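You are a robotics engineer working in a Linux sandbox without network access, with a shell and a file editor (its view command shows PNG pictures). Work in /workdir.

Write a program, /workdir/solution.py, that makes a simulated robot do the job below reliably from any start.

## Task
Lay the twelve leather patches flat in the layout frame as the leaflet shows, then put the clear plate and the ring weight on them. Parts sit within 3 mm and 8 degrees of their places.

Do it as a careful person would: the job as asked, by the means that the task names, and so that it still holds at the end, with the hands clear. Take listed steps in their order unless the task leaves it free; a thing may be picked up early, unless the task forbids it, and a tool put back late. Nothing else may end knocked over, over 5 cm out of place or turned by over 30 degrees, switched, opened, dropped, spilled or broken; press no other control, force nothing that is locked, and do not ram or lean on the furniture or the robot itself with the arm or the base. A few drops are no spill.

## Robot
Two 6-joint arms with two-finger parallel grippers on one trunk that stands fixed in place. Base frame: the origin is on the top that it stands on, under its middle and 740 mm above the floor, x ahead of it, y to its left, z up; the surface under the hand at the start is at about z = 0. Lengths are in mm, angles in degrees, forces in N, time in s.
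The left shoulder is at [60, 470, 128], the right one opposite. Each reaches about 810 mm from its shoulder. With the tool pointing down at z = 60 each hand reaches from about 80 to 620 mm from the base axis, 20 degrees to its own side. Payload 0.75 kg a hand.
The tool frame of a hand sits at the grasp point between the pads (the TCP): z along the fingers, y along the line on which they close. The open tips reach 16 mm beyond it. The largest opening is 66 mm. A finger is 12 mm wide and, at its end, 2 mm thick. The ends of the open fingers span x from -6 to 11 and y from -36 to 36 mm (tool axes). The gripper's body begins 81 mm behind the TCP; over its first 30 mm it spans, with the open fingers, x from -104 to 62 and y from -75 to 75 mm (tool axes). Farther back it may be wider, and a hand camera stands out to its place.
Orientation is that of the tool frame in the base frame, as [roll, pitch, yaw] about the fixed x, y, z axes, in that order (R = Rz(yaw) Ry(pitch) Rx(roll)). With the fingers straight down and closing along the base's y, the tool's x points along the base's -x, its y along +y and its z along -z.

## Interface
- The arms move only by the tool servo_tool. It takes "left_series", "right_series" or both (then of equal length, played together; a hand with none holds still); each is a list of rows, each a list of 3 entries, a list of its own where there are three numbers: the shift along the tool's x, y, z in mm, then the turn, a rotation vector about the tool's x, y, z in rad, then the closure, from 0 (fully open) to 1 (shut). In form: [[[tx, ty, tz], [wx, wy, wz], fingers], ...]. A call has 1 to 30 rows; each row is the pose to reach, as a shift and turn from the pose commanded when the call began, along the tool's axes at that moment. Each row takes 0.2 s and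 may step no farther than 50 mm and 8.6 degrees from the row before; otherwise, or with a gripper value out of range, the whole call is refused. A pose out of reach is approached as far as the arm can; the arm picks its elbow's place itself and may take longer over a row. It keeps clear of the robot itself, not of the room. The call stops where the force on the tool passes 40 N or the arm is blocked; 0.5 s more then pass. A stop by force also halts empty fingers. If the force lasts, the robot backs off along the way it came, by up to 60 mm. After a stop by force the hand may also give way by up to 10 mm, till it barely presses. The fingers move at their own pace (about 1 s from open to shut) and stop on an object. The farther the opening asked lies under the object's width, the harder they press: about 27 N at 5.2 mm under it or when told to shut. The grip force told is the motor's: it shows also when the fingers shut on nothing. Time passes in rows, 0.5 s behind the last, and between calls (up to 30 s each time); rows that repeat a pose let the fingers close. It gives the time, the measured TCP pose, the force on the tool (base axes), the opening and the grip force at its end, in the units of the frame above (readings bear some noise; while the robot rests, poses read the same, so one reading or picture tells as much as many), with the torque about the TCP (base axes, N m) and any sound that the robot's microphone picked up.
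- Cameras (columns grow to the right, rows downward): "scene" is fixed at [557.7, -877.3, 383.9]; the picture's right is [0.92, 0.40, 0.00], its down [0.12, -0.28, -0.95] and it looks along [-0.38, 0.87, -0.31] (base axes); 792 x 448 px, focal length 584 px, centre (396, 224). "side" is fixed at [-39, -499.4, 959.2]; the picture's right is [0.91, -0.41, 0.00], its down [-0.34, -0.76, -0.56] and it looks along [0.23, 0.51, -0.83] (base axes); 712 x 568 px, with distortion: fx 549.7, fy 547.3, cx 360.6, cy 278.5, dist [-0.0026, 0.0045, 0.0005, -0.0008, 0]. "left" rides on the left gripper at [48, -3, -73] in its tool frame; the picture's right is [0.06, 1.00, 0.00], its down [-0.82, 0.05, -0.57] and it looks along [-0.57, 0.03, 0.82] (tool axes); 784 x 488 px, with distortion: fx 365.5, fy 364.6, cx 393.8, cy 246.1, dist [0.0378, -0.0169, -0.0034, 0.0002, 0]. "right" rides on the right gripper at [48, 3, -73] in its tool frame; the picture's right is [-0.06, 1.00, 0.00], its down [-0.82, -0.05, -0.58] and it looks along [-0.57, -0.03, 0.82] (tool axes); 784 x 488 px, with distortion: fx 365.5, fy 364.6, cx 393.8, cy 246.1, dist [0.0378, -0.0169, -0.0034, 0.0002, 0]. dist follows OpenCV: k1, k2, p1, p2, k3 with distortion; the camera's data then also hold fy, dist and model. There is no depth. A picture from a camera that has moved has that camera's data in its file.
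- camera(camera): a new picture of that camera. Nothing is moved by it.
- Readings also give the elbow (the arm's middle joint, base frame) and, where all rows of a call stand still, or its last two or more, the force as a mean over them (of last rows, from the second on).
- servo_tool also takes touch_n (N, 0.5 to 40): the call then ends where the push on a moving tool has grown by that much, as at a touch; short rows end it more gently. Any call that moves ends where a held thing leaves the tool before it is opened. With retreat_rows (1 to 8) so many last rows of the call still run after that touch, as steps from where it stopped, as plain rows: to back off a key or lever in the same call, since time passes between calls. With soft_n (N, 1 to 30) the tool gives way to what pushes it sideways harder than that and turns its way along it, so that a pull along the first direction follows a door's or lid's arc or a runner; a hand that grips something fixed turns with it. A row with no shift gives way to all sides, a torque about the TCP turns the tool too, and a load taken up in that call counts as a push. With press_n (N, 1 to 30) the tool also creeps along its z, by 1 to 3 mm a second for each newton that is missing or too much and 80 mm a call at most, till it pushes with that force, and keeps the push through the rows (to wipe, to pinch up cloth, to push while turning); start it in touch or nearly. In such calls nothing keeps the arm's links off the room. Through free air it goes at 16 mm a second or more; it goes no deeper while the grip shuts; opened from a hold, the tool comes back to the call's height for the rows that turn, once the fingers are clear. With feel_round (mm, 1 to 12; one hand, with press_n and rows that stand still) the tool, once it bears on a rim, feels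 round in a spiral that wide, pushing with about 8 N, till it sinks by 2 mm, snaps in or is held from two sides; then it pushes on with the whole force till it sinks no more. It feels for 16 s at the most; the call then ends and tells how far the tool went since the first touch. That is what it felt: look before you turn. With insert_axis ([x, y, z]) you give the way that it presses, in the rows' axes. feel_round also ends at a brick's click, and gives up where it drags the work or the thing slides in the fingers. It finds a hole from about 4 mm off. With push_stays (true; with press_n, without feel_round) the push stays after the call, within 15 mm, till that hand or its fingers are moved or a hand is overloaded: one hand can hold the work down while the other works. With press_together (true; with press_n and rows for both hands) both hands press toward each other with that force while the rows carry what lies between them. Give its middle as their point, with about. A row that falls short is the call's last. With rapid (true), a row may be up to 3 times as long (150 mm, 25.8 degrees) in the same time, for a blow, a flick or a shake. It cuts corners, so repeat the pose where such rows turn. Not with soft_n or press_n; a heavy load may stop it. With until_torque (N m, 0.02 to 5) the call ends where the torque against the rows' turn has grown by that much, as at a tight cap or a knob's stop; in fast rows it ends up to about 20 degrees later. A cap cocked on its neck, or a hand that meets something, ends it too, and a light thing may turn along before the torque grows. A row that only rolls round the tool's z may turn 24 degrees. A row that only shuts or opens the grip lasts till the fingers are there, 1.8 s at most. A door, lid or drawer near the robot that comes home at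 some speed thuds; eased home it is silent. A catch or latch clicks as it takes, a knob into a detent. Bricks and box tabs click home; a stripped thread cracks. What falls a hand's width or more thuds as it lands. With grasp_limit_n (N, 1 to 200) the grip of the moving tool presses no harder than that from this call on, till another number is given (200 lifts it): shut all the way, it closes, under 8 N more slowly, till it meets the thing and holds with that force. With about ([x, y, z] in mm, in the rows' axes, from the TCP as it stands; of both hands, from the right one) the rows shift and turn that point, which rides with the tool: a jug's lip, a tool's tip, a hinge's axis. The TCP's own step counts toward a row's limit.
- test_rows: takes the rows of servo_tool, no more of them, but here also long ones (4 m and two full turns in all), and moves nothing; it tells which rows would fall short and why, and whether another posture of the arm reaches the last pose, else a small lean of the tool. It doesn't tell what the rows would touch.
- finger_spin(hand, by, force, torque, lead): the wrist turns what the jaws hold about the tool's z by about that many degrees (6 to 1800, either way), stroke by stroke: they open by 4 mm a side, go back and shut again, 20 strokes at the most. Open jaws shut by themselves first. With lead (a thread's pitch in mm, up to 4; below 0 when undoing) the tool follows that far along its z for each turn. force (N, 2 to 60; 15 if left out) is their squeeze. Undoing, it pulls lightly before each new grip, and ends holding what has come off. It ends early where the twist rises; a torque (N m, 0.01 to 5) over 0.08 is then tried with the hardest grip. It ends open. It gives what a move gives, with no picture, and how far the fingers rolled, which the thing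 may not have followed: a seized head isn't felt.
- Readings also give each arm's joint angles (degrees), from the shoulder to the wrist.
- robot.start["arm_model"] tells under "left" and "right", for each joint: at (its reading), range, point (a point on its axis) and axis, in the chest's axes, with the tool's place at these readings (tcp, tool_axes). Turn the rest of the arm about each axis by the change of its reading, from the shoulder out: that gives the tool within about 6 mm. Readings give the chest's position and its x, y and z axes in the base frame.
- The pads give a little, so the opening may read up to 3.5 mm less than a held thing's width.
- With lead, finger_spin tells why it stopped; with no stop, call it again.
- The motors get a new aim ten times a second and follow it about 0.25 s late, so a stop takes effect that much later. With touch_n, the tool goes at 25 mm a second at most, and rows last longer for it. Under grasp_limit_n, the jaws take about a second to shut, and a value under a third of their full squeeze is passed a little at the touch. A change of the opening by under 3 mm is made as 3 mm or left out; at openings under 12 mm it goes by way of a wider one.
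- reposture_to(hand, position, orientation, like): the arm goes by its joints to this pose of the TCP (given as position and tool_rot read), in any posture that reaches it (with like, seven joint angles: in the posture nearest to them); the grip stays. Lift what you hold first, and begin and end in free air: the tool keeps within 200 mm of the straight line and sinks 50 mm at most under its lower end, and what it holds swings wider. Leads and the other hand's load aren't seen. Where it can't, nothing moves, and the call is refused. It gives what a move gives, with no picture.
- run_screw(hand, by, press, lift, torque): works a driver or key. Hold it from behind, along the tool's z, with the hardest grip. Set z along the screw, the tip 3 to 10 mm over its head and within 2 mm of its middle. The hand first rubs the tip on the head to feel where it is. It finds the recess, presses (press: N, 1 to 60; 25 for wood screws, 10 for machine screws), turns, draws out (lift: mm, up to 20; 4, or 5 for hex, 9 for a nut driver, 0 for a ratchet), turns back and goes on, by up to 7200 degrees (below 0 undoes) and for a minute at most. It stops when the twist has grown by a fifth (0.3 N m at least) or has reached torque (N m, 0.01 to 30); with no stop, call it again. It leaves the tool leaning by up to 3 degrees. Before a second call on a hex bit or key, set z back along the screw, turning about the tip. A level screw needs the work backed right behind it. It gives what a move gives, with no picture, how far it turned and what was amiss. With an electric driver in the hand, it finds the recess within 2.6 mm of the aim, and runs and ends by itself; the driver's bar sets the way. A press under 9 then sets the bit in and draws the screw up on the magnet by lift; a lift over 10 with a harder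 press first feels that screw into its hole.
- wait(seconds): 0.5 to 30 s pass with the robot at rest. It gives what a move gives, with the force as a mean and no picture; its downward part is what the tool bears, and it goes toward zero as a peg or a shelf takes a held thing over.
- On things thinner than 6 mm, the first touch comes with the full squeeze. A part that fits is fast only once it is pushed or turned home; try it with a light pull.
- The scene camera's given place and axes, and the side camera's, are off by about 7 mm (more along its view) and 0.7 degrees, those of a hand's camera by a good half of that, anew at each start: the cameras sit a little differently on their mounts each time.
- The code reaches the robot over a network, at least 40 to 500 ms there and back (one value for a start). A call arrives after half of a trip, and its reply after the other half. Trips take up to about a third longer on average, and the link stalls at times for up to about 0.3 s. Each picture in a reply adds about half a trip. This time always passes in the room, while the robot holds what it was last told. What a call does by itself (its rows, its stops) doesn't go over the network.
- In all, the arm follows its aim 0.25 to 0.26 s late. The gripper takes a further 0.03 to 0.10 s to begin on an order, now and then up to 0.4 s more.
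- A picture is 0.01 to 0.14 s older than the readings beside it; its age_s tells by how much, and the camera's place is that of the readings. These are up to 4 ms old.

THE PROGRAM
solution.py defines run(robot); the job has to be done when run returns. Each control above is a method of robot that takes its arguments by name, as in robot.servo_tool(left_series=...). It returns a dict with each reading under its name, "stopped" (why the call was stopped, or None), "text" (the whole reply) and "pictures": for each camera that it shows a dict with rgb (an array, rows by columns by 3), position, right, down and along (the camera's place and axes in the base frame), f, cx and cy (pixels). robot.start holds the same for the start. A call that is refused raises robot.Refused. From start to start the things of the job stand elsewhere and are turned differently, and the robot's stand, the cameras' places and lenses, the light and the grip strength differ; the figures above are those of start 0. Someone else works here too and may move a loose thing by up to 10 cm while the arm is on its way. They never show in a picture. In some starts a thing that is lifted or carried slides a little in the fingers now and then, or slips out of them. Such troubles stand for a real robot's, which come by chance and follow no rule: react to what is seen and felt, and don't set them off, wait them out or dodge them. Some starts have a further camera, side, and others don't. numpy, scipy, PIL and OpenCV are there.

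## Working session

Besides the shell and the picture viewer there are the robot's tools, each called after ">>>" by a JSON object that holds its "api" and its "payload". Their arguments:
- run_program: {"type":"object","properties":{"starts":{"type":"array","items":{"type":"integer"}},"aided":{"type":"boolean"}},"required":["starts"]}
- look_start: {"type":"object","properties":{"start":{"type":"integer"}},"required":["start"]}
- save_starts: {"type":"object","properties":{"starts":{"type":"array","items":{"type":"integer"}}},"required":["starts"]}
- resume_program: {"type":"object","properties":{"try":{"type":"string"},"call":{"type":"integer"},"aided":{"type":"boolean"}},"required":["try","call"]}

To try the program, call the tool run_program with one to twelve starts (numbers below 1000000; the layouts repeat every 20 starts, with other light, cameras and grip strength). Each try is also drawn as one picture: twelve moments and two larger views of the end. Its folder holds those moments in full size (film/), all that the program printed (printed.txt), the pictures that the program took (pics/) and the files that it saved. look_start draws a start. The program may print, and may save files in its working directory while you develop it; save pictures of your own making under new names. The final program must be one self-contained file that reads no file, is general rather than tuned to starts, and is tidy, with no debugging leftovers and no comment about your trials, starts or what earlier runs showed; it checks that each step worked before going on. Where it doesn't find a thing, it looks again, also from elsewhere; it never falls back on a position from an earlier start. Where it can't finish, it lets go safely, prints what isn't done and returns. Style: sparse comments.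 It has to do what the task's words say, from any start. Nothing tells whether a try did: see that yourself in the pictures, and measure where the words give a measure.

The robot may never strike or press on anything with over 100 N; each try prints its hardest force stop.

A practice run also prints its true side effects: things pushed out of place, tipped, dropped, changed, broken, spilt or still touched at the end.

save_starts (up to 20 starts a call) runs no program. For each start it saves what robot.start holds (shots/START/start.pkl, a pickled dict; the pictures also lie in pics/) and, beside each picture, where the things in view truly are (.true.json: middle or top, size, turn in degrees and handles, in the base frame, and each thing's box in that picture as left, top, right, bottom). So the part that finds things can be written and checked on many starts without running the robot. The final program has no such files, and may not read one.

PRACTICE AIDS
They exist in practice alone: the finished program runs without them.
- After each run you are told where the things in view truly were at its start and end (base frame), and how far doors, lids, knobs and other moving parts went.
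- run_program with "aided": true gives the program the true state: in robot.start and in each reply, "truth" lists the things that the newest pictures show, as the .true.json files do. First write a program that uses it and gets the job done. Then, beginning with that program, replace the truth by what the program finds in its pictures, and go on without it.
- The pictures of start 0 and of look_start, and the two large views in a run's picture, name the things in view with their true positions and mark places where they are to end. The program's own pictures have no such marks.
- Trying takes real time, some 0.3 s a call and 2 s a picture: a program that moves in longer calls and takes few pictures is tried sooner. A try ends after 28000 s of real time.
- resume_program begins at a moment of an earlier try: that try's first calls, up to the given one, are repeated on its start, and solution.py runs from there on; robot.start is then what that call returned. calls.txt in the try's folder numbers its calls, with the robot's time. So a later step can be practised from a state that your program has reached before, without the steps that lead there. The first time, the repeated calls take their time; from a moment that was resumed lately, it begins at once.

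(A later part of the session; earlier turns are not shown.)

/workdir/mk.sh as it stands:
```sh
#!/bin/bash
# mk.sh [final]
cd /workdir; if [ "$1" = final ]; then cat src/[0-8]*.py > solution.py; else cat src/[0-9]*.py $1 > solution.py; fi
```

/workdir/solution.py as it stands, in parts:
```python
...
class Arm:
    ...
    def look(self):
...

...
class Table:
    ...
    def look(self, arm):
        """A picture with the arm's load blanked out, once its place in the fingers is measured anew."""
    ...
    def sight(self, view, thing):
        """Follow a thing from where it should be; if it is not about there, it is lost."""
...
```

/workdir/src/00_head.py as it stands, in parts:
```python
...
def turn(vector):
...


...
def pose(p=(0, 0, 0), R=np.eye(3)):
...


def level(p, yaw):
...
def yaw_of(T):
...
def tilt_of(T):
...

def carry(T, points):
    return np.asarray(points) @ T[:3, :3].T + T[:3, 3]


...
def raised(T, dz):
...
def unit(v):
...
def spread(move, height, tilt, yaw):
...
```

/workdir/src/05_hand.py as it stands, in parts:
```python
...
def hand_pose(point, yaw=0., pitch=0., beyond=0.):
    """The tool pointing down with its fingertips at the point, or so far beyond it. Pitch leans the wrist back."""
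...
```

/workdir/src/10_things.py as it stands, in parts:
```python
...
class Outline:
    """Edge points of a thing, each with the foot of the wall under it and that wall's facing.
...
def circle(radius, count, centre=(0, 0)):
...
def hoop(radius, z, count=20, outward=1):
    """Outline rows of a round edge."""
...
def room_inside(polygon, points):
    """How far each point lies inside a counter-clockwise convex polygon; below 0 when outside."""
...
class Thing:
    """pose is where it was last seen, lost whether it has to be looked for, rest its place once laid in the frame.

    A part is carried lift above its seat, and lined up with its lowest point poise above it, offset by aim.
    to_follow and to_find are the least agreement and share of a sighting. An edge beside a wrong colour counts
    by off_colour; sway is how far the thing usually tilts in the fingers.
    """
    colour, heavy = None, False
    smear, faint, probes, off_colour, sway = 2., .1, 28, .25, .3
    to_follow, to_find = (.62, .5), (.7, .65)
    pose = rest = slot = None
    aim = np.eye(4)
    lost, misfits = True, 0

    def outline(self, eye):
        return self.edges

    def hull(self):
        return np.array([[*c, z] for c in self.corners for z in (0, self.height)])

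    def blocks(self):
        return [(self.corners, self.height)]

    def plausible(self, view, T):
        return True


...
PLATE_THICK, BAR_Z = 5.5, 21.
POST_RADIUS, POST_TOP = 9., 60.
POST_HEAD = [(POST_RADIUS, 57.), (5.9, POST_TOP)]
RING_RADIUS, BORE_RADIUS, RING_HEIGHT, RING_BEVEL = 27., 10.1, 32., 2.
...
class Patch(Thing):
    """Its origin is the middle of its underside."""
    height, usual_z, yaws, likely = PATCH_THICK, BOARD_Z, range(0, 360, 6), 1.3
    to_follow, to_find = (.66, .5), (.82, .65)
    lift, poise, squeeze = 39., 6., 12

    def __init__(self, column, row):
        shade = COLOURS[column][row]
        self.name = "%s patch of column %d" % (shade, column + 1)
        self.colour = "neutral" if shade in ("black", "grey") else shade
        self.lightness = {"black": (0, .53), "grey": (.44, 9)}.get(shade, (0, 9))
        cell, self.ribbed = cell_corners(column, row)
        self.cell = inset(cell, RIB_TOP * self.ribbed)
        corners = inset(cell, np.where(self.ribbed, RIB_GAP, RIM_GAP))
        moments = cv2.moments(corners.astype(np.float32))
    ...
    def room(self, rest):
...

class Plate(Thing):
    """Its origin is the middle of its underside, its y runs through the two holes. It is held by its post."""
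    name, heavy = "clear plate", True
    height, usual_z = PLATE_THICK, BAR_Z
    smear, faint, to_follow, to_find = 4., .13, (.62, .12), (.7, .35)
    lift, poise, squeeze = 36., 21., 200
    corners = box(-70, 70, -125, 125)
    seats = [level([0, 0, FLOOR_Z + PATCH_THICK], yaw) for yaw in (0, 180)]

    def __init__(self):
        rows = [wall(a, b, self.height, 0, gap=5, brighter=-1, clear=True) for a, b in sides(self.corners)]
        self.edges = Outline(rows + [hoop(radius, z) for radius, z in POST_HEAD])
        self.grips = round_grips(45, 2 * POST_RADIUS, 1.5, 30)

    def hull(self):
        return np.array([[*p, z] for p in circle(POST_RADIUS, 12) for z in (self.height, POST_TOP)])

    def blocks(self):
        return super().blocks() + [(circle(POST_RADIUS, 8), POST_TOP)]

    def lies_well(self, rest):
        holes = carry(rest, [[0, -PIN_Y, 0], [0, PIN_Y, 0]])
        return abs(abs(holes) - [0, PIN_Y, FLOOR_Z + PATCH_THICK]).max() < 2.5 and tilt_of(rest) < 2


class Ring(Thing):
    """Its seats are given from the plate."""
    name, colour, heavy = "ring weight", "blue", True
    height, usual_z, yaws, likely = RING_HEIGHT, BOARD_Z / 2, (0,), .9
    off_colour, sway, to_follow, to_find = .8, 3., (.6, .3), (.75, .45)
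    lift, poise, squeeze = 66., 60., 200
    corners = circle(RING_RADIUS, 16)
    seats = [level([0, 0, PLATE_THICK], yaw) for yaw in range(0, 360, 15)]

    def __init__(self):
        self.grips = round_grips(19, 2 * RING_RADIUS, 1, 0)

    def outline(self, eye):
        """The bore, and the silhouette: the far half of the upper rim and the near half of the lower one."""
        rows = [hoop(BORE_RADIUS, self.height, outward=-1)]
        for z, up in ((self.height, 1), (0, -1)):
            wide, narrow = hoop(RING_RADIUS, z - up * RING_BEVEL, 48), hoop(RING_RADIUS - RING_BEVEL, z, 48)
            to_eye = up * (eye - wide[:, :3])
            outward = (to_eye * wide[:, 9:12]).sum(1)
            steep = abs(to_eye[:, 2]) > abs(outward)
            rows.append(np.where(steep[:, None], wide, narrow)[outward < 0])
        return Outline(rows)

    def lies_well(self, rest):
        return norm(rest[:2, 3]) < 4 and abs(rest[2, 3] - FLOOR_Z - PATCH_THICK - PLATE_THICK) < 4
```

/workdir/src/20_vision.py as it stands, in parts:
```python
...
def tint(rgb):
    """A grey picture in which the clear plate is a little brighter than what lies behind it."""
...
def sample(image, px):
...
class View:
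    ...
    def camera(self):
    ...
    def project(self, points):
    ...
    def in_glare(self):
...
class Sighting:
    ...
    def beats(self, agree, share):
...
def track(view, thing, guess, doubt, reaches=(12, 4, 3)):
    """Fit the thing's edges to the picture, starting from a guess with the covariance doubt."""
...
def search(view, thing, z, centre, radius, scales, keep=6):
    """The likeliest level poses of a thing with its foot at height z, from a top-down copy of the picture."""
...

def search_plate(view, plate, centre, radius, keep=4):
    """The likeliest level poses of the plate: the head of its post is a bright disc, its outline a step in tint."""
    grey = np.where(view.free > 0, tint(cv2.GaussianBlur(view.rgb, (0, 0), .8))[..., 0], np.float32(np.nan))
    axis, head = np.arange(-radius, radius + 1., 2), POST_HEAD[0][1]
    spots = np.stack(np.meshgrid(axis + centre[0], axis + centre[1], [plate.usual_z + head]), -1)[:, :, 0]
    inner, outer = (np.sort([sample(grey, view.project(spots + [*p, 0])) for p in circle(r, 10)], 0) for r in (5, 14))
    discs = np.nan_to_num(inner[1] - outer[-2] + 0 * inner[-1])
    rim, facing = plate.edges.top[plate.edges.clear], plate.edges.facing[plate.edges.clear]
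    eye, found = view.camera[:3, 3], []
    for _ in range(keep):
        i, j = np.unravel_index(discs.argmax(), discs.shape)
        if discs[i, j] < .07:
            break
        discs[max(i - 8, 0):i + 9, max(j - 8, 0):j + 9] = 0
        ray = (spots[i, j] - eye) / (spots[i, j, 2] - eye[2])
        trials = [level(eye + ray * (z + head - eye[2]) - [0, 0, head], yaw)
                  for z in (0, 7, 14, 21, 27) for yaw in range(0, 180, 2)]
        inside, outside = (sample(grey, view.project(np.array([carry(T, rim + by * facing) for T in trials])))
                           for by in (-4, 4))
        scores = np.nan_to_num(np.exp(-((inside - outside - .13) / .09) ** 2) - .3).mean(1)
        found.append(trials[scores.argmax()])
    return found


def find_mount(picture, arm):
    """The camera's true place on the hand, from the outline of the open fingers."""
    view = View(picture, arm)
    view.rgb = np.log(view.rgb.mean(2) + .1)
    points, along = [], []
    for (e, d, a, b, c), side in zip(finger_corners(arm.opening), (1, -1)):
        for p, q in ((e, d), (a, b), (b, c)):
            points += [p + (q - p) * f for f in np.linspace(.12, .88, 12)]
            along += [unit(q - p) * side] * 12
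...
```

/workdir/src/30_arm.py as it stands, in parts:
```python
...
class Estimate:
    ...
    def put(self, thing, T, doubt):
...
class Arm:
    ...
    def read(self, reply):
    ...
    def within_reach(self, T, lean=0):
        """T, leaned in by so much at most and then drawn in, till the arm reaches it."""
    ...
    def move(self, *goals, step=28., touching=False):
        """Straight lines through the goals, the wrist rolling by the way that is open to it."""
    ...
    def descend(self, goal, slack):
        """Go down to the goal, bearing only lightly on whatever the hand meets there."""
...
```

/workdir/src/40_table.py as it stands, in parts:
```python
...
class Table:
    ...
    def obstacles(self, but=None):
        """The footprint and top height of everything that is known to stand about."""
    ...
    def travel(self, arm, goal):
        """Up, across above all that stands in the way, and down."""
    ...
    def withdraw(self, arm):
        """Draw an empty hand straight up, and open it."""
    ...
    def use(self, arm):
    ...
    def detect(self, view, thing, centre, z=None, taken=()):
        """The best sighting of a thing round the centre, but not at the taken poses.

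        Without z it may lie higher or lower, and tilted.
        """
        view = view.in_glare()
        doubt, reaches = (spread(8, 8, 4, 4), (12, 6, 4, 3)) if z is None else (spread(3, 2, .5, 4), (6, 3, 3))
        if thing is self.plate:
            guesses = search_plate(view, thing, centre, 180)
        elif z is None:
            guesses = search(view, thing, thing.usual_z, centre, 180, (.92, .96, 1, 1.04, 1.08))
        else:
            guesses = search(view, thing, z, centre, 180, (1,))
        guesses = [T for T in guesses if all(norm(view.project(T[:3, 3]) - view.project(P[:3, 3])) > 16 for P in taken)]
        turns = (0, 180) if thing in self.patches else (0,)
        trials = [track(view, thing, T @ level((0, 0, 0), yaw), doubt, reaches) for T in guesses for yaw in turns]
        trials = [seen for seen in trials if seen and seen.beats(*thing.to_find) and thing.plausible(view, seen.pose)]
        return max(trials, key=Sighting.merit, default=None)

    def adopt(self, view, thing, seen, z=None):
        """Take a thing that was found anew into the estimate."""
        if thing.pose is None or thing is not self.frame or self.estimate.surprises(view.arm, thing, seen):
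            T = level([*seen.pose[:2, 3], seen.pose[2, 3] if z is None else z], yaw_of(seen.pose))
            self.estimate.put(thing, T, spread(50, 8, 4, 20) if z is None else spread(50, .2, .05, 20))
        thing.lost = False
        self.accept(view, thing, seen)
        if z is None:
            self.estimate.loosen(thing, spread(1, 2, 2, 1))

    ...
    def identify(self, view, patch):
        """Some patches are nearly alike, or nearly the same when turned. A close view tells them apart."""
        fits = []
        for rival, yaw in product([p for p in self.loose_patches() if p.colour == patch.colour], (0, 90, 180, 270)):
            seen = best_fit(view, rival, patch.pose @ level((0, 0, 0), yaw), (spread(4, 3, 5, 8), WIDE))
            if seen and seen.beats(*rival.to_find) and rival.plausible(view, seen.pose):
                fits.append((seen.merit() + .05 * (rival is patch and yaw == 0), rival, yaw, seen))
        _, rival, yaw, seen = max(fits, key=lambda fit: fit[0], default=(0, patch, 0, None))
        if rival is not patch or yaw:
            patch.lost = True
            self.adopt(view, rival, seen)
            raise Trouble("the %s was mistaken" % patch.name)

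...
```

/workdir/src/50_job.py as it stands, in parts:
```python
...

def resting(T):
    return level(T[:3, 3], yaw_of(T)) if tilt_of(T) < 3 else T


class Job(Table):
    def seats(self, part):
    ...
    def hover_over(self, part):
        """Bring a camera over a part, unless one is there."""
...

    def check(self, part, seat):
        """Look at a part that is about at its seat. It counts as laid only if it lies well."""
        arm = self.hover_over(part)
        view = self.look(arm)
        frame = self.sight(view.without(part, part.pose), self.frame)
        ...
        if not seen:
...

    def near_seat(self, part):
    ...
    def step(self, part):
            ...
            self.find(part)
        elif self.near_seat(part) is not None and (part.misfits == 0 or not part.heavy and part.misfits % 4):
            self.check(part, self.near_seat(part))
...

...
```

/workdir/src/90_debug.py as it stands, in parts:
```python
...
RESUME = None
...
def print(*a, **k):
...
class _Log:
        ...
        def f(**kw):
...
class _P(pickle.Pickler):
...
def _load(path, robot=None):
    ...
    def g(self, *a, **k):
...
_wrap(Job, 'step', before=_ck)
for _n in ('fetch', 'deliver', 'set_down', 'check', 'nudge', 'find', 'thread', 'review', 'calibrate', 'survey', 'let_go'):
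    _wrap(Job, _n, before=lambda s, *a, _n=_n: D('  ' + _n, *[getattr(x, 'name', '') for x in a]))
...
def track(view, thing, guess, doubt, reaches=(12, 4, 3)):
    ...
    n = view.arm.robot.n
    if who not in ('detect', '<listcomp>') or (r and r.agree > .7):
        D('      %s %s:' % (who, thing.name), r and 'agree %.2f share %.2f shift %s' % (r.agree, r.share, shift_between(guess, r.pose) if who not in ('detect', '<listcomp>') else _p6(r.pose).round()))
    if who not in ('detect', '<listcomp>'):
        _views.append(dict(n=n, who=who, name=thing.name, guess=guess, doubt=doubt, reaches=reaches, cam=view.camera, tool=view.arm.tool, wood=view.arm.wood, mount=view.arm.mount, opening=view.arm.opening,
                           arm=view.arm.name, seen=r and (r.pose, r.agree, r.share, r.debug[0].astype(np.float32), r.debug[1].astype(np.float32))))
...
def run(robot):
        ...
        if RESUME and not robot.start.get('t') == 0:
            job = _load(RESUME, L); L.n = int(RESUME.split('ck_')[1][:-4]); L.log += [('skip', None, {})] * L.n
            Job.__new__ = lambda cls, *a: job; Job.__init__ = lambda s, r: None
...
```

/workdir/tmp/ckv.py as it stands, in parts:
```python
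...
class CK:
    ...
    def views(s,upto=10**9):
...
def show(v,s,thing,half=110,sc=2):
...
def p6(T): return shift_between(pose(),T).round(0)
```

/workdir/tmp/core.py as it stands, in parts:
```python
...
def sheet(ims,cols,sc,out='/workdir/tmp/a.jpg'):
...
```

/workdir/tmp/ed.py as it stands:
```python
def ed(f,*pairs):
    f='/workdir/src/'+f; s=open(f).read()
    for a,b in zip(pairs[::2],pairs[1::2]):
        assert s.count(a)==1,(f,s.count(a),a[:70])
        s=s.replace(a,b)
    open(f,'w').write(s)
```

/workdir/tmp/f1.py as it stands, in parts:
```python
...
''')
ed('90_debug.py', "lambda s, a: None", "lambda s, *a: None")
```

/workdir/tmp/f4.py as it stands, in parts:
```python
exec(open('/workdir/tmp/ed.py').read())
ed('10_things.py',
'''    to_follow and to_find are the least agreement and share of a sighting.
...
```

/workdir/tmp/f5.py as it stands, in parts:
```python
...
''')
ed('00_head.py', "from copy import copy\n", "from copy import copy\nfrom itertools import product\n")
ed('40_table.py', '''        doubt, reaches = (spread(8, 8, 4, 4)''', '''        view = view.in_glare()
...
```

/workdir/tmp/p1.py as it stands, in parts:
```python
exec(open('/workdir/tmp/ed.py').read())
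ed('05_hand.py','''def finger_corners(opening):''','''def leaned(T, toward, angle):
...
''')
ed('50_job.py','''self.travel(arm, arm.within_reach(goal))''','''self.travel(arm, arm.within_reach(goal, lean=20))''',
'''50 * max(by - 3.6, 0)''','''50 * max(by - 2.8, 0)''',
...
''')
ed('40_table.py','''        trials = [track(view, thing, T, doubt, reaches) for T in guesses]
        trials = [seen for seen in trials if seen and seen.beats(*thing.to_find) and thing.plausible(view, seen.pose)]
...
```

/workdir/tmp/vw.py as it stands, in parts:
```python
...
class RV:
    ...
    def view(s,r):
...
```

View /workdir/tmp/a.jpg

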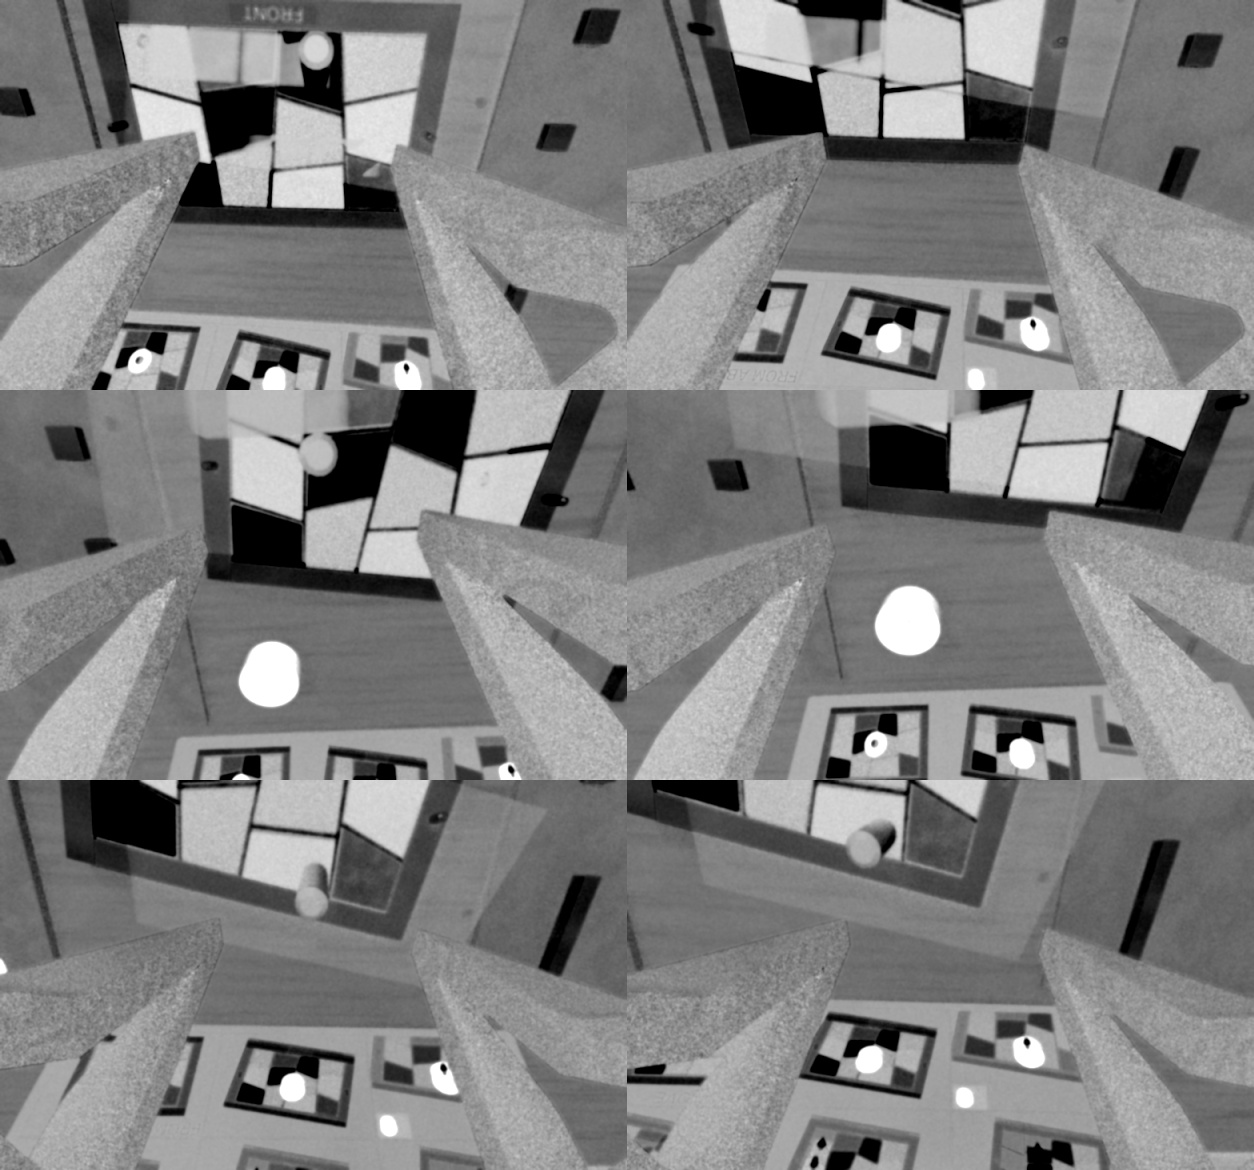

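```bash
cd /workdir && cat > tmp/p2.py <<'EOF'
exec(open('/workdir/tmp/ed.py').read())
s=open('/workdir/src/20_vision.py').read()
a=s.index('def search_plate'); b=s.index('def find_mount')
s=s[:a]+'''def search_plate(view, plate, centre, radius, keep=4):
    """The likeliest poses of the plate: the head of its post is a bright disc, its outline a step in tint."""
    rgb = np.where(view.free[..., None] > 0, cv2.GaussianBlur(view.rgb, (0, 0), .8), np.float32(np.nan))
    grey, blue = tint(rgb)[..., 0], np.log(rgb[..., 2] + .02)
    axis, head = np.arange(-radius, radius + 1., 2), POST_HEAD[0][1]
    spots = np.stack(np.meshgrid(axis + centre[0], axis + centre[1], [plate.usual_z + head]), -1)[:, :, 0]
    rounds, discs = [[view.project(spots + [*p, 0]) for p in circle(r, 10)] for r in (4, 14)], 0
    for image in (grey, blue):
        inner, outer = (np.sort([sample(image, px) for px in points], 0) for points in rounds)
        discs = np.fmax(discs, inner[1] - outer[-2] + 0 * inner[-1])
    rim, facing = (rows[plate.edges.clear][::2] for rows in (plate.edges.top - [0, 0, head], plate.edges.facing))
    tilts = [(a, b) for a, b in product(range(-15, 16, 5), repeat=2) if norm([a, b]) < 16]
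    turns = np.array([turn([*tilt, 0]) @ turn([0, 0, yaw]) for tilt in tilts for yaw in range(0, 180, 3)])
    eye, found = view.camera[:3, 3], []
    for _ in range(keep):
        i, j = np.unravel_index(discs.argmax(), discs.shape)
        if discs[i, j] < .07:
            break
        discs[max(i - 8, 0):i + 9, max(j - 8, 0):j + 9] = 0
        ray, trials = (spots[i, j] - eye) / (spots[i, j, 2] - eye[2]), []
        for top in (eye + ray * (z + head - eye[2]) for z in range(0, 36, 7)):
            inside, outside = (sample(grey, view.project(top + (rim + by * facing) @ turns.swapaxes(1, 2))) for by in (-4, 4))
            scores = np.nan_to_num(np.exp(-((inside - outside - .13) / .09) ** 2) - .3).mean(1) + turns[:, 2, 2]
            trials.append((scores.max(), pose(top, turns[scores.argmax()]) @ pose([0, 0, -head])))
        found.append(max(trials, key=lambda trial: trial[0])[1])
    return found


'''+s[b:]
open('/workdir/src/20_vision.py','w').write(s)
EOF
cp src/20_vision.py tmp/old_vision.py; python tmp/p2.py; cat > tmp/t46.py <<'EOF'
exec(open('/workdir/tmp/core.py').read()); exec(open('/workdir/tmp/vw.py').read()); exec(open('/workdir/tmp/ckv.py').read())
for run,call,upto,tr in (('035_start141',593,615,(289,74)),('035_start142',528,550,(267,-33)),('035_start143',426,448,(404,95))):
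    C=CK(run,call); th=C.job.plate; print(run)
    for n,v,c in C.views(upto):
        t=time.process_time(); g=search_plate(v,th,c,180); t=time.process_time()-t
        print(n,c.round(),len(g),'%.1fs'%t)
        for k,T in enumerate(g):
          for d,r in ((spread(8,8,4,4),(12,6,4,3)),(spread(8,8,15,10),(12,6,4,3))):
            s=track(v,th,T,d,r)
            if s and (s.agree>.6 or norm(T[:2,3]-tr)<30): print('    ',k,d[3,3]**.5,'%.2f %.2f'%(s.agree,s.share),p6(T)[:3],round(tilt_of(T)),round(yaw_of(T)),'->',p6(s.pose)[:3],round(tilt_of(s.pose)),round(yaw_of(s.pose)))
EOF
python tmp/t46.py
```

```text
035_start141
595 [318.  74.] 4 1.3s
     0 4.0 0.85 0.55 [297.  80.  30.] 15 171 -> [295.  79.  28.] 13 174
     0 15.0 0.85 0.55 [297.  80.  30.] 15 171 -> [295.  79.  28.] 12 174
597 [378.  83.] 4 1.3s
599 [247.  72.] 4 1.3s
     0 4.0 0.52 0.82 [293.  81.   0.] 5 174 -> [298.  87. -14.] 11 175
     0 15.0 0.52 0.82 [293.  81.   0.] 5 174 -> [298.  87. -14.] 11 175
     1 4.0 0.25 0.70 [271.  52.  22.] 10 135 -> [274.  53.  17.] 11 136
     1 15.0 0.25 0.71 [271.  52.  22.] 10 135 -> [273.  53.  20.] 11 134
601 [314. 162.] 4 1.3s
     0 4.0 0.92 0.46 [288.  77.  35.] 5 174 -> [295.  78.  28.] 12 174
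     0 15.0 0.92 0.46 [288.  77.  35.] 5 174 -> [295.  78.  28.] 13 174
     3 4.0 0.47 0.48 [289.  89.  16.] 16 175 -> [284.  89.  25.] 17 176
     3 15.0 0.47 0.47 [289.  89.  16.] 16 175 -> [283.  90.  29.] 17 176
604 [305. -24.] 4 1.3s
     0 4.0 0.46 0.53 [276.  76.  28.] 5 96 -> [276.  78.  24.] 6 97
     0 15.0 0.46 0.53 [276.  76.  28.] 5 96 -> [275.  77.  25.] 6 97
607 [198.  72.] 3 1.0s
     0 4.0 0.87 0.67 [298.  78.  22.] 10 174 -> [295.  79.  28.] 12 174
     0 15.0 0.87 0.67 [298.  78.  22.] 10 174 -> [295.  79.  28.] 12 174
609 [246. 163.] 4 1.3s
612 [248. -18.] 3 0.9s
614 [402. -99.] 4 1.1s
035_start142
531 [289. -39.] 3 0.9s
     0 4.0 0.37 0.56 [270. -44.  15.] 10 168 -> [270. -43.  18.] 9 167
     0 15.0 0.36 0.56 [270. -44.  15.] 10 168 -> [270. -43.  18.] 9 167
533 [345. -53.] 4 1.2s
535 [218. -36.] 2 0.7s
     1 4.0 0.92 0.79 [269. -37.  35.] 5 168 -> [267. -38.  31.] 5 169
     1 15.0 0.92 0.79 [269. -37.  35.] 5 168 -> [267. -38.  31.] 5 169
538 [289.  54.] 2 0.7s
     0 4.0 0.42 0.46 [272. -52.   0.] 5 171 -> [275. -54.   3.] 10 170
     0 15.0 0.41 0.46 [272. -52.   0.] 5 171 -> [275. -54.   3.] 10 170
     1 4.0 0.36 0.48 [287. -45.   0.] 0 171 -> [282. -41.  11.] 5 171
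     1 15.0 0.44 0.49 [287. -45.   0.] 0 171 -> [283. -41.  11.] 6 171
541 [ 286. -125.] 2 0.7s
     0 4.0 0.84 0.45 [258. -40.  36.] 11 174 -> [266. -39.  31.] 6 169
     0 15.0 0.85 0.45 [258. -40.  36.] 11 174 -> [266. -39.  31.] 6 169
543 [168. -36.] 1 0.4s
     0 4.0 0.56 0.72 [290. -29.   7.] 7 177 -> [281. -28.  16.] 5 179
     0 15.0 0.55 0.72 [290. -29.   7.] 7 177 -> [281. -28.  16.] 5 179
546 [219.  51.] 1 0.4s
549 [ 219. -126.] 3 1.0s
035_start143
428 [403. 103.] 4 1.3s
     2 4.0 0.94 0.64 [390. 103.  29.] 10 168 -> [391. 103.  25.] 13 169
     2 15.0 0.95 0.64 [390. 103.  29.] 10 168 -> [391. 103.  25.] 13 169
430 [428. 144.] 4 1.3s
432 [337. 102.] 4 1.2s
     1 4.0 0.77 0.80 [394. 107.  22.] 11 171 -> [394. 104.  23.] 13 170
     1 15.0 0.77 0.80 [394. 107.  22.] 11 171 -> [394. 104.  23.] 13 170
434 [403. 196.] 4 1.3s
436 [360.  69.] 4 1.3s
     0 4.0 0.77 0.81 [390. 103.  29.] 10 168 -> [392. 104.  25.] 13 169
     0 15.0 0.78 0.81 [390. 103.  29.] 10 168 -> [392. 104.  25.] 13 169
438 [284. 100.] 3 1.0s
     0 4.0 0.79 0.68 [396. 105.  22.] 11 171 -> [396. 104.  22.] 13 170
     0 15.0 0.77 0.68 [396. 105.  22.] 11 171 -> [396. 104.  22.] 13 170
440 [334. 196.] 4 1.3s
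442 [323.  32.] 4 1.3s
     1 4.0 0.60 0.82 [397. 110.  15.] 11 171 -> [394. 106.  22.] 13 169
     1 15.0 0.60 0.82 [397. 110.  15.] 11 171 -> [394. 106.  22.] 13 169
445 [ 407. -103.] 4 1.3s
     3 4.0 0.75 0.69 [589.   1.   1.] 11 6 -> [604.   3. -13.] 14 -3
     3 15.0 0.75 0.69 [589.   1.   1.] 11 6 -> [604.   3. -13.] 14 -3
447 [359. -58.] 4 1.3s
```

```bash
cd /workdir && cat > tmp/t47.py <<'EOF'
exec(open('/workdir/tmp/core.py').read()); exec(open('/workdir/tmp/vw.py').read()); exec(open('/workdir/tmp/ckv.py').read())
import sys
class Head(Thing): edges=Outline([hoop(r,z) for r,z in POST_HEAD])
def go(C,views,true):
    th=C.job.plate
    for n,v,c in views:
        out=[]
        for k,T in enumerate(search_plate(v,th,c,180)):
            s=track(v,th,T,spread(8,8,4,4),(12,6,4,3))
            if s and s.beats(.62,.3):
                h=track(v,Head(),s.pose,spread(1,1,1,1),(3,3))
                out.append('%s k%d %.2f sh %.2f head %.2f z %.0f tilt %.0f'%('TRUE' if norm(s.pose[:2,3]-true)<20 else 'FALSE',k,s.agree,s.share,h.agree if h else -1,s.pose[2,3],tilt_of(s.pose)))
        if out or norm(c-true)<110: print(C.R.d[-3:],n,c.round(),out,flush=True)
if sys.argv[1]=='a':
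  for d in sorted(glob.glob('/workdir/runs/034*')):
    first=min(int(f.split('ck_')[1][:-4]) for f in glob.glob(d+'/ck_*')); C=CK(d.split('/')[-1],first); C.call=15
    go(C,((n,v,c) for n,v,c in C.views(first) if c[0]>330 and abs(c[1])>200),C.job.plate.pose[:2,3])
else:
  for run,call,tr in (('035_start141',593,(295,79)),('035_start142',528,(267,-38)),('035_start143',426,(391,103))):
    C=CK(run,call); go(C,C.views(call+90),np.array(tr))
EOF
(python tmp/t47.py b > tmp/o1.txt 2>&1 &); python tmp/t47.py a; sleep 45; cat tmp/o1.txt
```

```text
126 37 [349. 333.] ['TRUE k0 0.84 sh 0.78 head 0.84 z 22 tilt 0']
126 39 [440. 336.] []
127 37 [347. 333.] ['TRUE k0 0.90 sh 0.67 head 0.85 z 20 tilt 0']
127 39 [443. 335.] ['TRUE k0 0.92 sh 0.79 head 0.93 z 21 tilt 0']
128 38 [352. 332.] ['TRUE k0 0.95 sh 0.77 head 0.83 z 21 tilt 0']
128 40 [439. 334.] ['TRUE k0 0.98 sh 0.56 head 0.97 z 20 tilt 0']
129 37 [350. 333.] ['TRUE k0 0.90 sh 0.69 head 0.87 z 19 tilt 0']
129 39 [440. 334.] ['TRUE k0 0.98 sh 0.78 head 1.00 z 19 tilt 0']
131 38 [350. 332.] ['TRUE k0 0.92 sh 0.69 head 0.84 z 20 tilt 0']
131 40 [440. 333.] ['TRUE k0 0.98 sh 0.81 head 0.97 z 21 tilt 0']
132 38 [352. 331.] ['TRUE k0 0.84 sh 0.77 head 0.84 z 23 tilt 0']
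132 40 [438. 333.] ['TRUE k0 0.86 sh 0.69 head 0.96 z 22 tilt 0']
133 37 [345. 328.] ['TRUE k0 0.95 sh 0.70 head 0.91 z 20 tilt 1']
133 39 [441. 333.] ['TRUE k0 0.98 sh 0.82 head 1.00 z 20 tilt 0']
134 37 [349. 331.] ['TRUE k0 0.94 sh 0.70 head 0.91 z 20 tilt 0']
134 39 [440. 333.] ['TRUE k0 0.98 sh 0.83 head 0.93 z 21 tilt 0']
135 37 [347. 335.] ['TRUE k0 0.84 sh 0.68 head 0.85 z 20 tilt 0']
135 39 [443. 337.] ['TRUE k0 0.91 sh 0.67 head 1.00 z 20 tilt 0']
136 37 [354. 333.] ['TRUE k0 0.99 sh 0.79 head 0.97 z 21 tilt 0']
136 39 [439. 332.] ['TRUE k0 0.96 sh 0.57 head 0.95 z 21 tilt 0']
137 37 [350. 330.] ['TRUE k0 0.95 sh 0.71 head 0.86 z 20 tilt 1']
137 39 [437. 334.] ['TRUE k0 0.98 sh 0.76 head 0.93 z 21 tilt 0']
139 37 [353. 330.] ['TRUE k1 0.92 sh 0.77 head 0.80 z 20 tilt 0']
139 39 [441. 334.] ['TRUE k0 0.94 sh 0.57 head 0.97 z 19 tilt 0']
141 595 [318.  74.] ['TRUE k0 0.85 sh 0.55 head 0.97 z 28 tilt 13']
141 597 [378.  83.] []
141 599 [247.  72.] []
141 601 [314. 162.] ['TRUE k0 0.92 sh 0.46 head 1.00 z 28 tilt 12']
141 604 [305. -24.] []
141 607 [198.  72.] ['TRUE k0 0.87 sh 0.67 head 1.00 z 28 tilt 12']
141 609 [246. 163.] []
141 612 [248. -18.] []
141 653 [359. 100.] []
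141 655 [289. 100.] ['TRUE k1 0.79 sh 0.69 head 0.97 z 29 tilt 12']
141 657 [223.  98.] ['TRUE k0 0.87 sh 0.77 head 1.00 z 28 tilt 12']
141 659 [140. 102.] ['TRUE k0 0.70 sh 0.79 head 0.80 z 26 tilt 12']
142 531 [289. -39.] []
142 533 [345. -53.] []
142 535 [218. -36.] ['TRUE k1 0.92 sh 0.79 head 0.97 z 31 tilt 5']
142 538 [289.  54.] []
142 541 [ 286. -125.] ['TRUE k0 0.84 sh 0.45 head 0.93 z 31 tilt 6']
142 543 [168. -36.] []
142 546 [219.  51.] []
142 549 [ 219. -126.] []
142 553 [360. -60.] []
142 555 [290. -58.] ['TRUE k0 0.63 sh 0.53 head 1.00 z 31 tilt 5']
142 557 [221. -60.] ['TRUE k0 0.91 sh 0.79 head 0.97 z 31 tilt 5']
142 592 [289. 101.] ['TRUE k0 0.81 sh 0.40 head 0.89 z 30 tilt 4']
143 428 [403. 103.] ['TRUE k2 0.94 sh 0.64 head 0.96 z 25 tilt 13']
143 430 [428. 144.] []
143 432 [337. 102.] ['TRUE k1 0.77 sh 0.80 head 0.96 z 23 tilt 13']
143 434 [403. 196.] []
143 436 [360.  69.] ['TRUE k0 0.77 sh 0.81 head 0.86 z 25 tilt 13']
143 438 [284. 100.] ['TRUE k0 0.79 sh 0.68 head 0.86 z 22 tilt 13']
143 440 [334. 196.] []
143 442 [323.  32.] []
143 445 [ 407. -103.] ['FALSE k3 0.75 sh 0.69 head 0.55 z -13 tilt 14']
```

```bash
cd /workdir && cat > tmp/p3.py <<'EOF'
exec(open('/workdir/tmp/ed.py').read())
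ed('10_things.py','''    by off_colour; sway is how far the thing usually tilts in the fingers.
    """
    colour, heavy = None, False
''','''    by off_colour; sway is how far the thing usually tilts in the fingers. postures are the ways in which it may
    lie where a search has found it.
    """
    colour, heavy, postures = None, False, [np.eye(4)]
''','''    lift, poise, squeeze = 39., 6., 12
''','''    lift, poise, squeeze = 39., 6., 12
    postures = [level([0, 0, 0], yaw) for yaw in (0, 180)]
''','''class Plate(Thing):''','''class PostHead(Thing):
    rows = [hoop(radius, z) for radius, z in POST_HEAD]
    edges = Outline(rows)


class Plate(Thing):''','''Outline(rows + [hoop(radius, z) for radius, z in POST_HEAD])''','''Outline(rows + PostHead.rows)''',
'''        return super().blocks() + [(circle(POST_RADIUS, 8), POST_TOP)]
''','''        return super().blocks() + [(circle(POST_RADIUS, 8), POST_TOP)]

    def plausible(self, view, T):
        head = track(view, PostHead(), T, spread(1, 1, 1, 1), (3, 3))
        return head and head.agree > .7 and -6 < T[2, 3] < 45
''','''    seats = [level([0, 0, PLATE_THICK], yaw) for yaw in range(0, 360, 15)]
''','''    seats = [level([0, 0, PLATE_THICK], yaw) for yaw in range(0, 360, 15)]
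    postures = [np.eye(4)] + [level([0, 0, RING_RADIUS], yaw) @ pose([-RING_HEIGHT / 2, 0, 0], turn([0, 90, 0]))
                              for yaw in range(0, 360, 30)]
''','''        """The bore, and the silhouette: the far half of the upper rim and the near half of the lower one."""
''','''        """The bore, and the silhouette: the far half of the upper rim, the near half of the lower one, the flanks."""
''','''            rows.append(np.where(steep[:, None], wide, narrow)[outward < 0])
''','''            rows.append(np.where(steep[:, None], wide, narrow)[outward < 0])
        if norm(eye[:2]) > 2 * abs(eye[2]) + RING_RADIUS:
            flanks = np.arctan2(eye[1], eye[0]) + np.arccos(RING_RADIUS / norm(eye[:2])) * np.array([-1, 1])
            rows.append([[*[RING_RADIUS * x, RING_RADIUS * y, z] * 2, 0, 0, 1, x, y, 0, 0, 0]
                         for x, y in zip(np.cos(flanks), np.sin(flanks)) for z in range(4, 29, 3)])
''')
ed('40_table.py','''        doubt, reaches = (spread(8, 8, 4, 4), (12, 6, 4, 3)) if z is None else (spread(3, 2, .5, 4), (6, 3, 3))
''','''        doubts, reaches = [spread(3, 2, .5, 4)], (6, 3, 3)
        if z is None:
            doubts, reaches = [spread(8, 8, 4, 4), spread(8, 8, 15, 10)], (12, 6, 4, 3)
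''','''        turns = (0, 180) if thing in self.patches else (0,)
        trials = [track(view, thing, T @ level((0, 0, 0), yaw), doubt, reaches) for T in guesses for yaw in turns]
''','''        trials = [track(view, thing, T @ P, doubt, reaches) for T, P, doubt in product(guesses, thing.postures, doubts)]
''','''            T = level([*seen.pose[:2, 3], seen.pose[2, 3] if z is None else z], yaw_of(seen.pose))
            self.estimate.put(thing, T, spread(50, 8, 4, 20) if z is None else spread(50, .2, .05, 20))
''','''            if z is None:
                self.estimate.put(thing, resting(seen.pose, 8), spread(50, 8, 4, 20))
            else:
                self.estimate.put(thing, level([*seen.pose[:2, 3], z], yaw_of(seen.pose)), spread(50, .2, .05, 20))
''','''patch.pose @ level((0, 0, 0), yaw)''','''patch.pose @ level([0, 0, 0], yaw)''')
ed('00_head.py','''def carry(T, points):''','''def resting(T, tilt=3.):
    """T, levelled unless it is clearly tilted."""
    return level(T[:3, 3], yaw_of(T)) if tilt_of(T) < tilt else T


def carry(T, points):''')
ed('50_job.py','''def resting(T):
    return level(T[:3, 3], yaw_of(T)) if tilt_of(T) < 3 else T


''','','''    def check(self, part, seat):''','''    def topple(self, ring):
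        """Push a ring that stands on its rim over onto a face, toward the side with more room."""
        middle, axis = carry(ring.pose, [0, 0, ring.height / 2]), unit(ring.pose[:3, 2] * [1, 1, 0])
        blocks = [corners for corners, _ in self.obstacles(ring)]
        way = min(axis, -axis, key=lambda way: max(room_inside(corners, (middle + 45 * way)[:2]) for corners in blocks))
        arm = self.arms[int(middle[1] > 0)]
        start, end = (arm.within_reach(hand_pose(middle + by * way + [0, 0, 17]), lean=20) for by in (-36, 18))
        self.use(arm)
        arm.closure, ring.lost = 1., True
        self.travel(arm, raised(start, 40))
        arm.descend(start, 4.)
        arm.move(end, step=6., touching=True)
        self.withdraw(arm)

    def check(self, part, seat):''','''        elif self.near_seat(part) is not None and''','''        elif part is self.ring and tilt_of(part.pose) > 60:
            self.topple(part)
        elif self.near_seat(part) is not None and''')
EOF
python tmp/p3.py; cat > tmp/t48.py <<'EOF'
exec(open('/workdir/tmp/core.py').read()); exec(open('/workdir/tmp/vw.py').read()); exec(open('/workdir/tmp/ckv.py').read())
C=CK('035_start147',691); th=C.job.ring; ims=[]
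for n,v,c in C.views(760):
    t=time.process_time(); s=C.job.detect(v,th,c); g=search(v.in_glare(),th,th.usual_z,c,180,(.92,.96,1,1.04,1.08))
    print(n,c.round(),'%.1fs'%(time.process_time()-t),[T[:2,3].round() for T in g[:3]],s and ('%.2f %.2f'%(s.agree,s.share),carry(s.pose,[0,0,16]).round(),s.pose[:3,2]))
    if s: ims.append(show(v,s,th,80))
sheet(ims[:8],4,1)
EOF
python tmp/t48.py
```

```text
694 [335.  43.] 0.3s [] None
696 [371.  78.] 0.3s [] None
698 [264.  38.] 1.7s [array([191., -38.]), array([193., -27.]), array([203., -35.])] ('0.89 0.63', array([198., -34.,  26.]), array([ 0.99, -0.13, -0.05]))
700 [333. 128.] 0.3s [] None
703 [334. -52.] 0.3s [] None
706 [213.  42.] 2.7s [array([199., -40.]), array([208., -37.]), array([199., -29.])] ('0.92 1.00', array([202., -36.,  21.]), array([-0.99,  0.13,  0.01]))
708 [266. 128.] 0.5s [array([192., -34.])] ('0.93 0.57', array([198., -38.,  19.]), array([ 0.99, -0.12, -0.01]))
711 [267. -51.] 0.3s [] None
713 [ 400. -105.] 0.3s [] None
715 [358. -61.] 0.3s [] None
717 [289. -63.] 0.3s [] None
719 [219. -59.] 3.3s [array([208., -34.]), array([197., -31.]), array([208., -44.])] ('0.87 1.00', array([203., -34.,  26.]), array([ 0.99, -0.12,  0.06]))
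721 [139. -60.] 3.9s [array([211., -32.]), array([196., -33.]), array([222., -32.])] ('1.00 1.00', array([203., -34.,  27.]), array([-0.99,  0.11,  0.01]))
723 [ 60. -60.] 3.7s [array([188., -35.]), array([223., -32.]), array([193., -30.])] ('0.99 1.00', array([203., -34.,  28.]), array([-0.99,  0.12,  0.  ]))
725 [ 441. -220.] 0.2s [] None
727 [ 360. -220.] 0.3s [] None
729 [ 290. -221.] 0.3s [] None
731 [ 222. -221.] 1.3s [array([210., -46.]), array([193., -32.])] None
733 [ 141. -220.] 0.3s [] None
735 [  60. -223.] 0.3s [] None
738 [439. 301.] 0.3s [] None
740 [361. 300.] 0.3s [] None
742 [291. 300.] 0.3s [] None
744 [221. 299.] 0.3s [] None
746 [140. 301.] 0.3s [] None
748 [130. 300.] 0.3s [] None
750 [415. 120.] 0.9s [array([584.,  45.])] None
752 [360.  98.] 0.3s [] None
754 [290.  99.] 0.3s [] None
756 [219. 101.] 3.5s [array([198., -46.]), array([206., -21.]), array([198., -35.])] ('0.93 1.00', array([203., -38.,  20.]), array([-0.99,  0.14,  0.01]))
758 [141. 101.] 0.3s [] None
760 [ 62. 101.] 0.3s [] None
```

View /workdir/tmp/a.jpg

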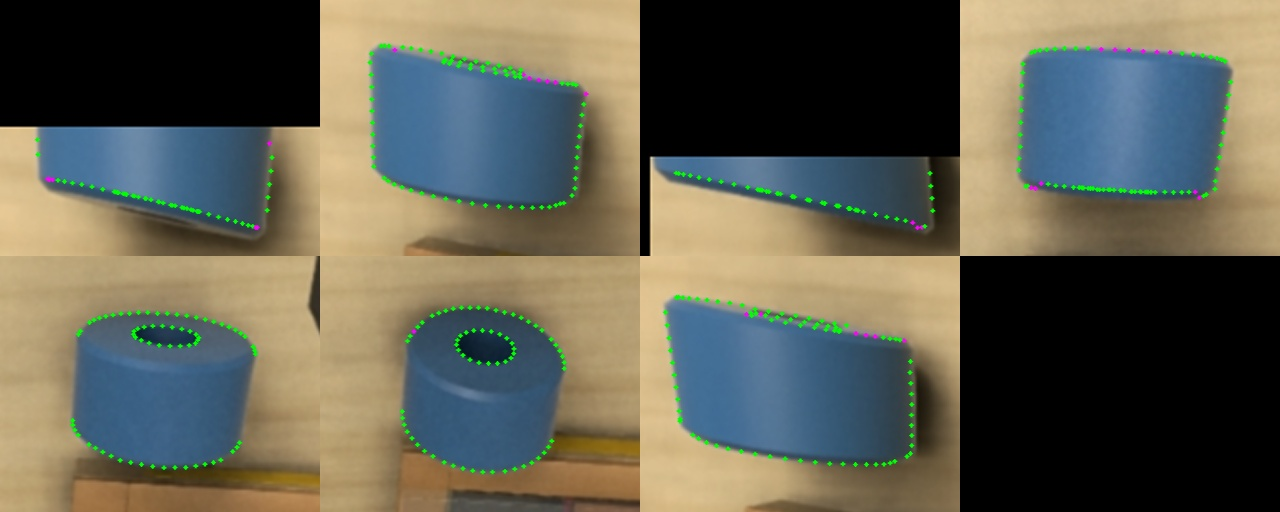

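```bash
cd /workdir && cat > tmp/p4.py <<'EOF'
exec(open('/workdir/tmp/ed.py').read())
ed('50_job.py','''        middle, axis = carry(ring.pose, [0, 0, ring.height / 2]), unit(ring.pose[:3, 2] * [1, 1, 0])
''','''        arm = self.hover_over(ring)
        self.sight(self.look(arm), ring)
        middle, axis = carry(ring.pose, [0, 0, ring.height / 2]), unit(ring.pose[:3, 2] * [1, 1, 0])
''','''        arm = self.arms[int(middle[1] > 0)]
''','','''        self.use(arm)
        arm.closure, ring.lost = 1., True
''','''        arm.closure, ring.lost = 1., True
''')
ed('90_debug.py',"'let_go'):","'let_go', 'topple'):",
"if who not in ('detect', '<listcomp>') or (r and r.agree > .7):","if who not in ('detect', '<listcomp>', 'identify', 'plausible') or (r and r.agree > .78):",
"    if who not in ('detect', '<listcomp>'):\n        _views","    if who not in ('detect', '<listcomp>', 'identify', 'plausible'):\n        _views",
'''            job = _load(RESUME, L); L.n = int(RESUME.split('ck_')[1][:-4])''','''            path = RESUME if isinstance(RESUME, str) else RESUME[min(RESUME, key=lambda t: abs(t - robot.start['t']))]
            job = _load(path, L); L.n = int(path.split('ck_')[1][:-4])''')
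EOF
python tmp/p4.py; cat > tmp/res.py <<'EOF'
# res.py run:call ... [+extra.py] -> builds solution.py that resumes from whichever matches
import sys,glob,os,re
M={}; extra=''
for a in sys.argv[1:]:
    if a[0]=='+': extra=open(a[1:]).read(); continue
    r,c=a.split(':'); d=glob.glob('/workdir/runs/'+r+'*')[0]; assert os.path.exists(d+'/ck_%s.pkl'%c)
    t=float([l for l in open(d+'/calls.txt') if l.split()[0]==c][0].split()[1]); assert all(abs(t-u)>2 for u in M); M[t]=d+'/ck_%s.pkl'%c
open('/workdir/tmp/e_res.py','w').write('RESUME=%r\n'%M+extra); os.system('/workdir/mk.sh tmp/e_res.py'); print(M)
EOF
python tmp/res.py 035_start140:344 035_start141:593 035_start142:528 035_start143:426 035_start147:691
```

```text
{423.8: '/workdir/runs/035_start140/ck_344.pkl', 795.5: '/workdir/runs/035_start141/ck_593.pkl', 854.2: '/workdir/runs/035_start142/ck_528.pkl', 537.3: '/workdir/runs/035_start143/ck_426.pkl', 865.7: '/workdir/runs/035_start147/ck_691.pkl'}
```

>>> {"api": "resume_program", "payload": {"try": "runs/035_start147", "call": 691, "aided": true}}

```text
start 147: the program ran to its end; ended at 1047 s after 121 calls; force stops 0; side effects: none; picture: runs/036_start147/film.png
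truly, at the start (base frame, mm): layout frame middle [330.0, 50.0, 19.0], turned -97.0 degrees; leather patch middle [247.0, -257.0, 19.0], turned -84.0 degrees; leather patch middle [247.0, 263.0, 19.0], turned -102.0 degrees; leather patch middle [318.0, -261.0, 19.0], turned -87.0 degrees; leather patch middle [325.0, 351.0, 19.0], turned -96.0 degrees; leather patch middle [321.0, -173.0, 19.0], turned -78.0 degrees; leather patch middle [245.0, 438.0, 19.0], turned -99.0 degrees; leather patch middle [319.0, -345.0, 19.0], turned -88.0 degrees; leather patch middle [324.0, 267.0, 19.0], turned -79.0 degrees; leather patch middle [320.0, 438.0, 19.0], turned -104.0 degrees; leather patch middle [250.0, -172.0, 19.0], turned -85.0 degrees; leather patch middle [240.0, -343.0, 19.0], turned -96.0 degrees; leather patch middle [244.0, 353.0, 19.0], turned -80.0 degrees; pressing plate middle [447.0, 352.0, 51.0], turned -90.0 degrees; ring weight middle [438.0, -344.0, 25.0], turned 125.0 degrees; patch board middle [365.0, 352.0, 11.0], turned -90.0 degrees
truly, at the end (base frame, mm): layout frame middle [330.0, 50.0, 19.0], turned -97.0 degrees; leather patch middle [296.0, 131.0, 18.0], turned -97.0 degrees; leather patch middle [338.0, 127.0, 18.0], turned -97.0 degrees; leather patch middle [382.0, 125.0, 18.0], turned -97.0 degrees; leather patch middle [293.0, 81.0, 18.0], turned -97.0 degrees; leather patch middle [338.0, 76.0, 18.0], turned -97.0 degrees; leather patch middle [380.0, 70.0, 18.0], turned -97.0 degrees; leather patch middle [280.0, 29.0, 18.0], turned -98.0 degrees; leather patch middle [321.0, 24.0, 18.0], turned -97.0 degrees; leather patch middle [364.0, 18.0, 18.0], turned -98.0 degrees; leather patch middle [278.0, -24.0, 18.0],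 turned -97.0 degrees; leather patch middle [322.0, -28.0, 18.0], turned -96.0 degrees; leather patch middle [365.0, -32.0, 18.0], turned -96.0 degrees; pressing plate middle [331.0, 51.0, 51.0], turned -97.0 degrees; ring weight middle [63.0, -27.0, 26.0], turned 77.0 degrees; patch board middle [365.0, 352.0, 11.0], turned -90.0 degrees
again (call 705): the ring weight is not where it was
again (call 717): the ring weight is not where it was
stopped: the ring weight could not be laid
not done: ring weight
cpu 31 s, nudges 0
```

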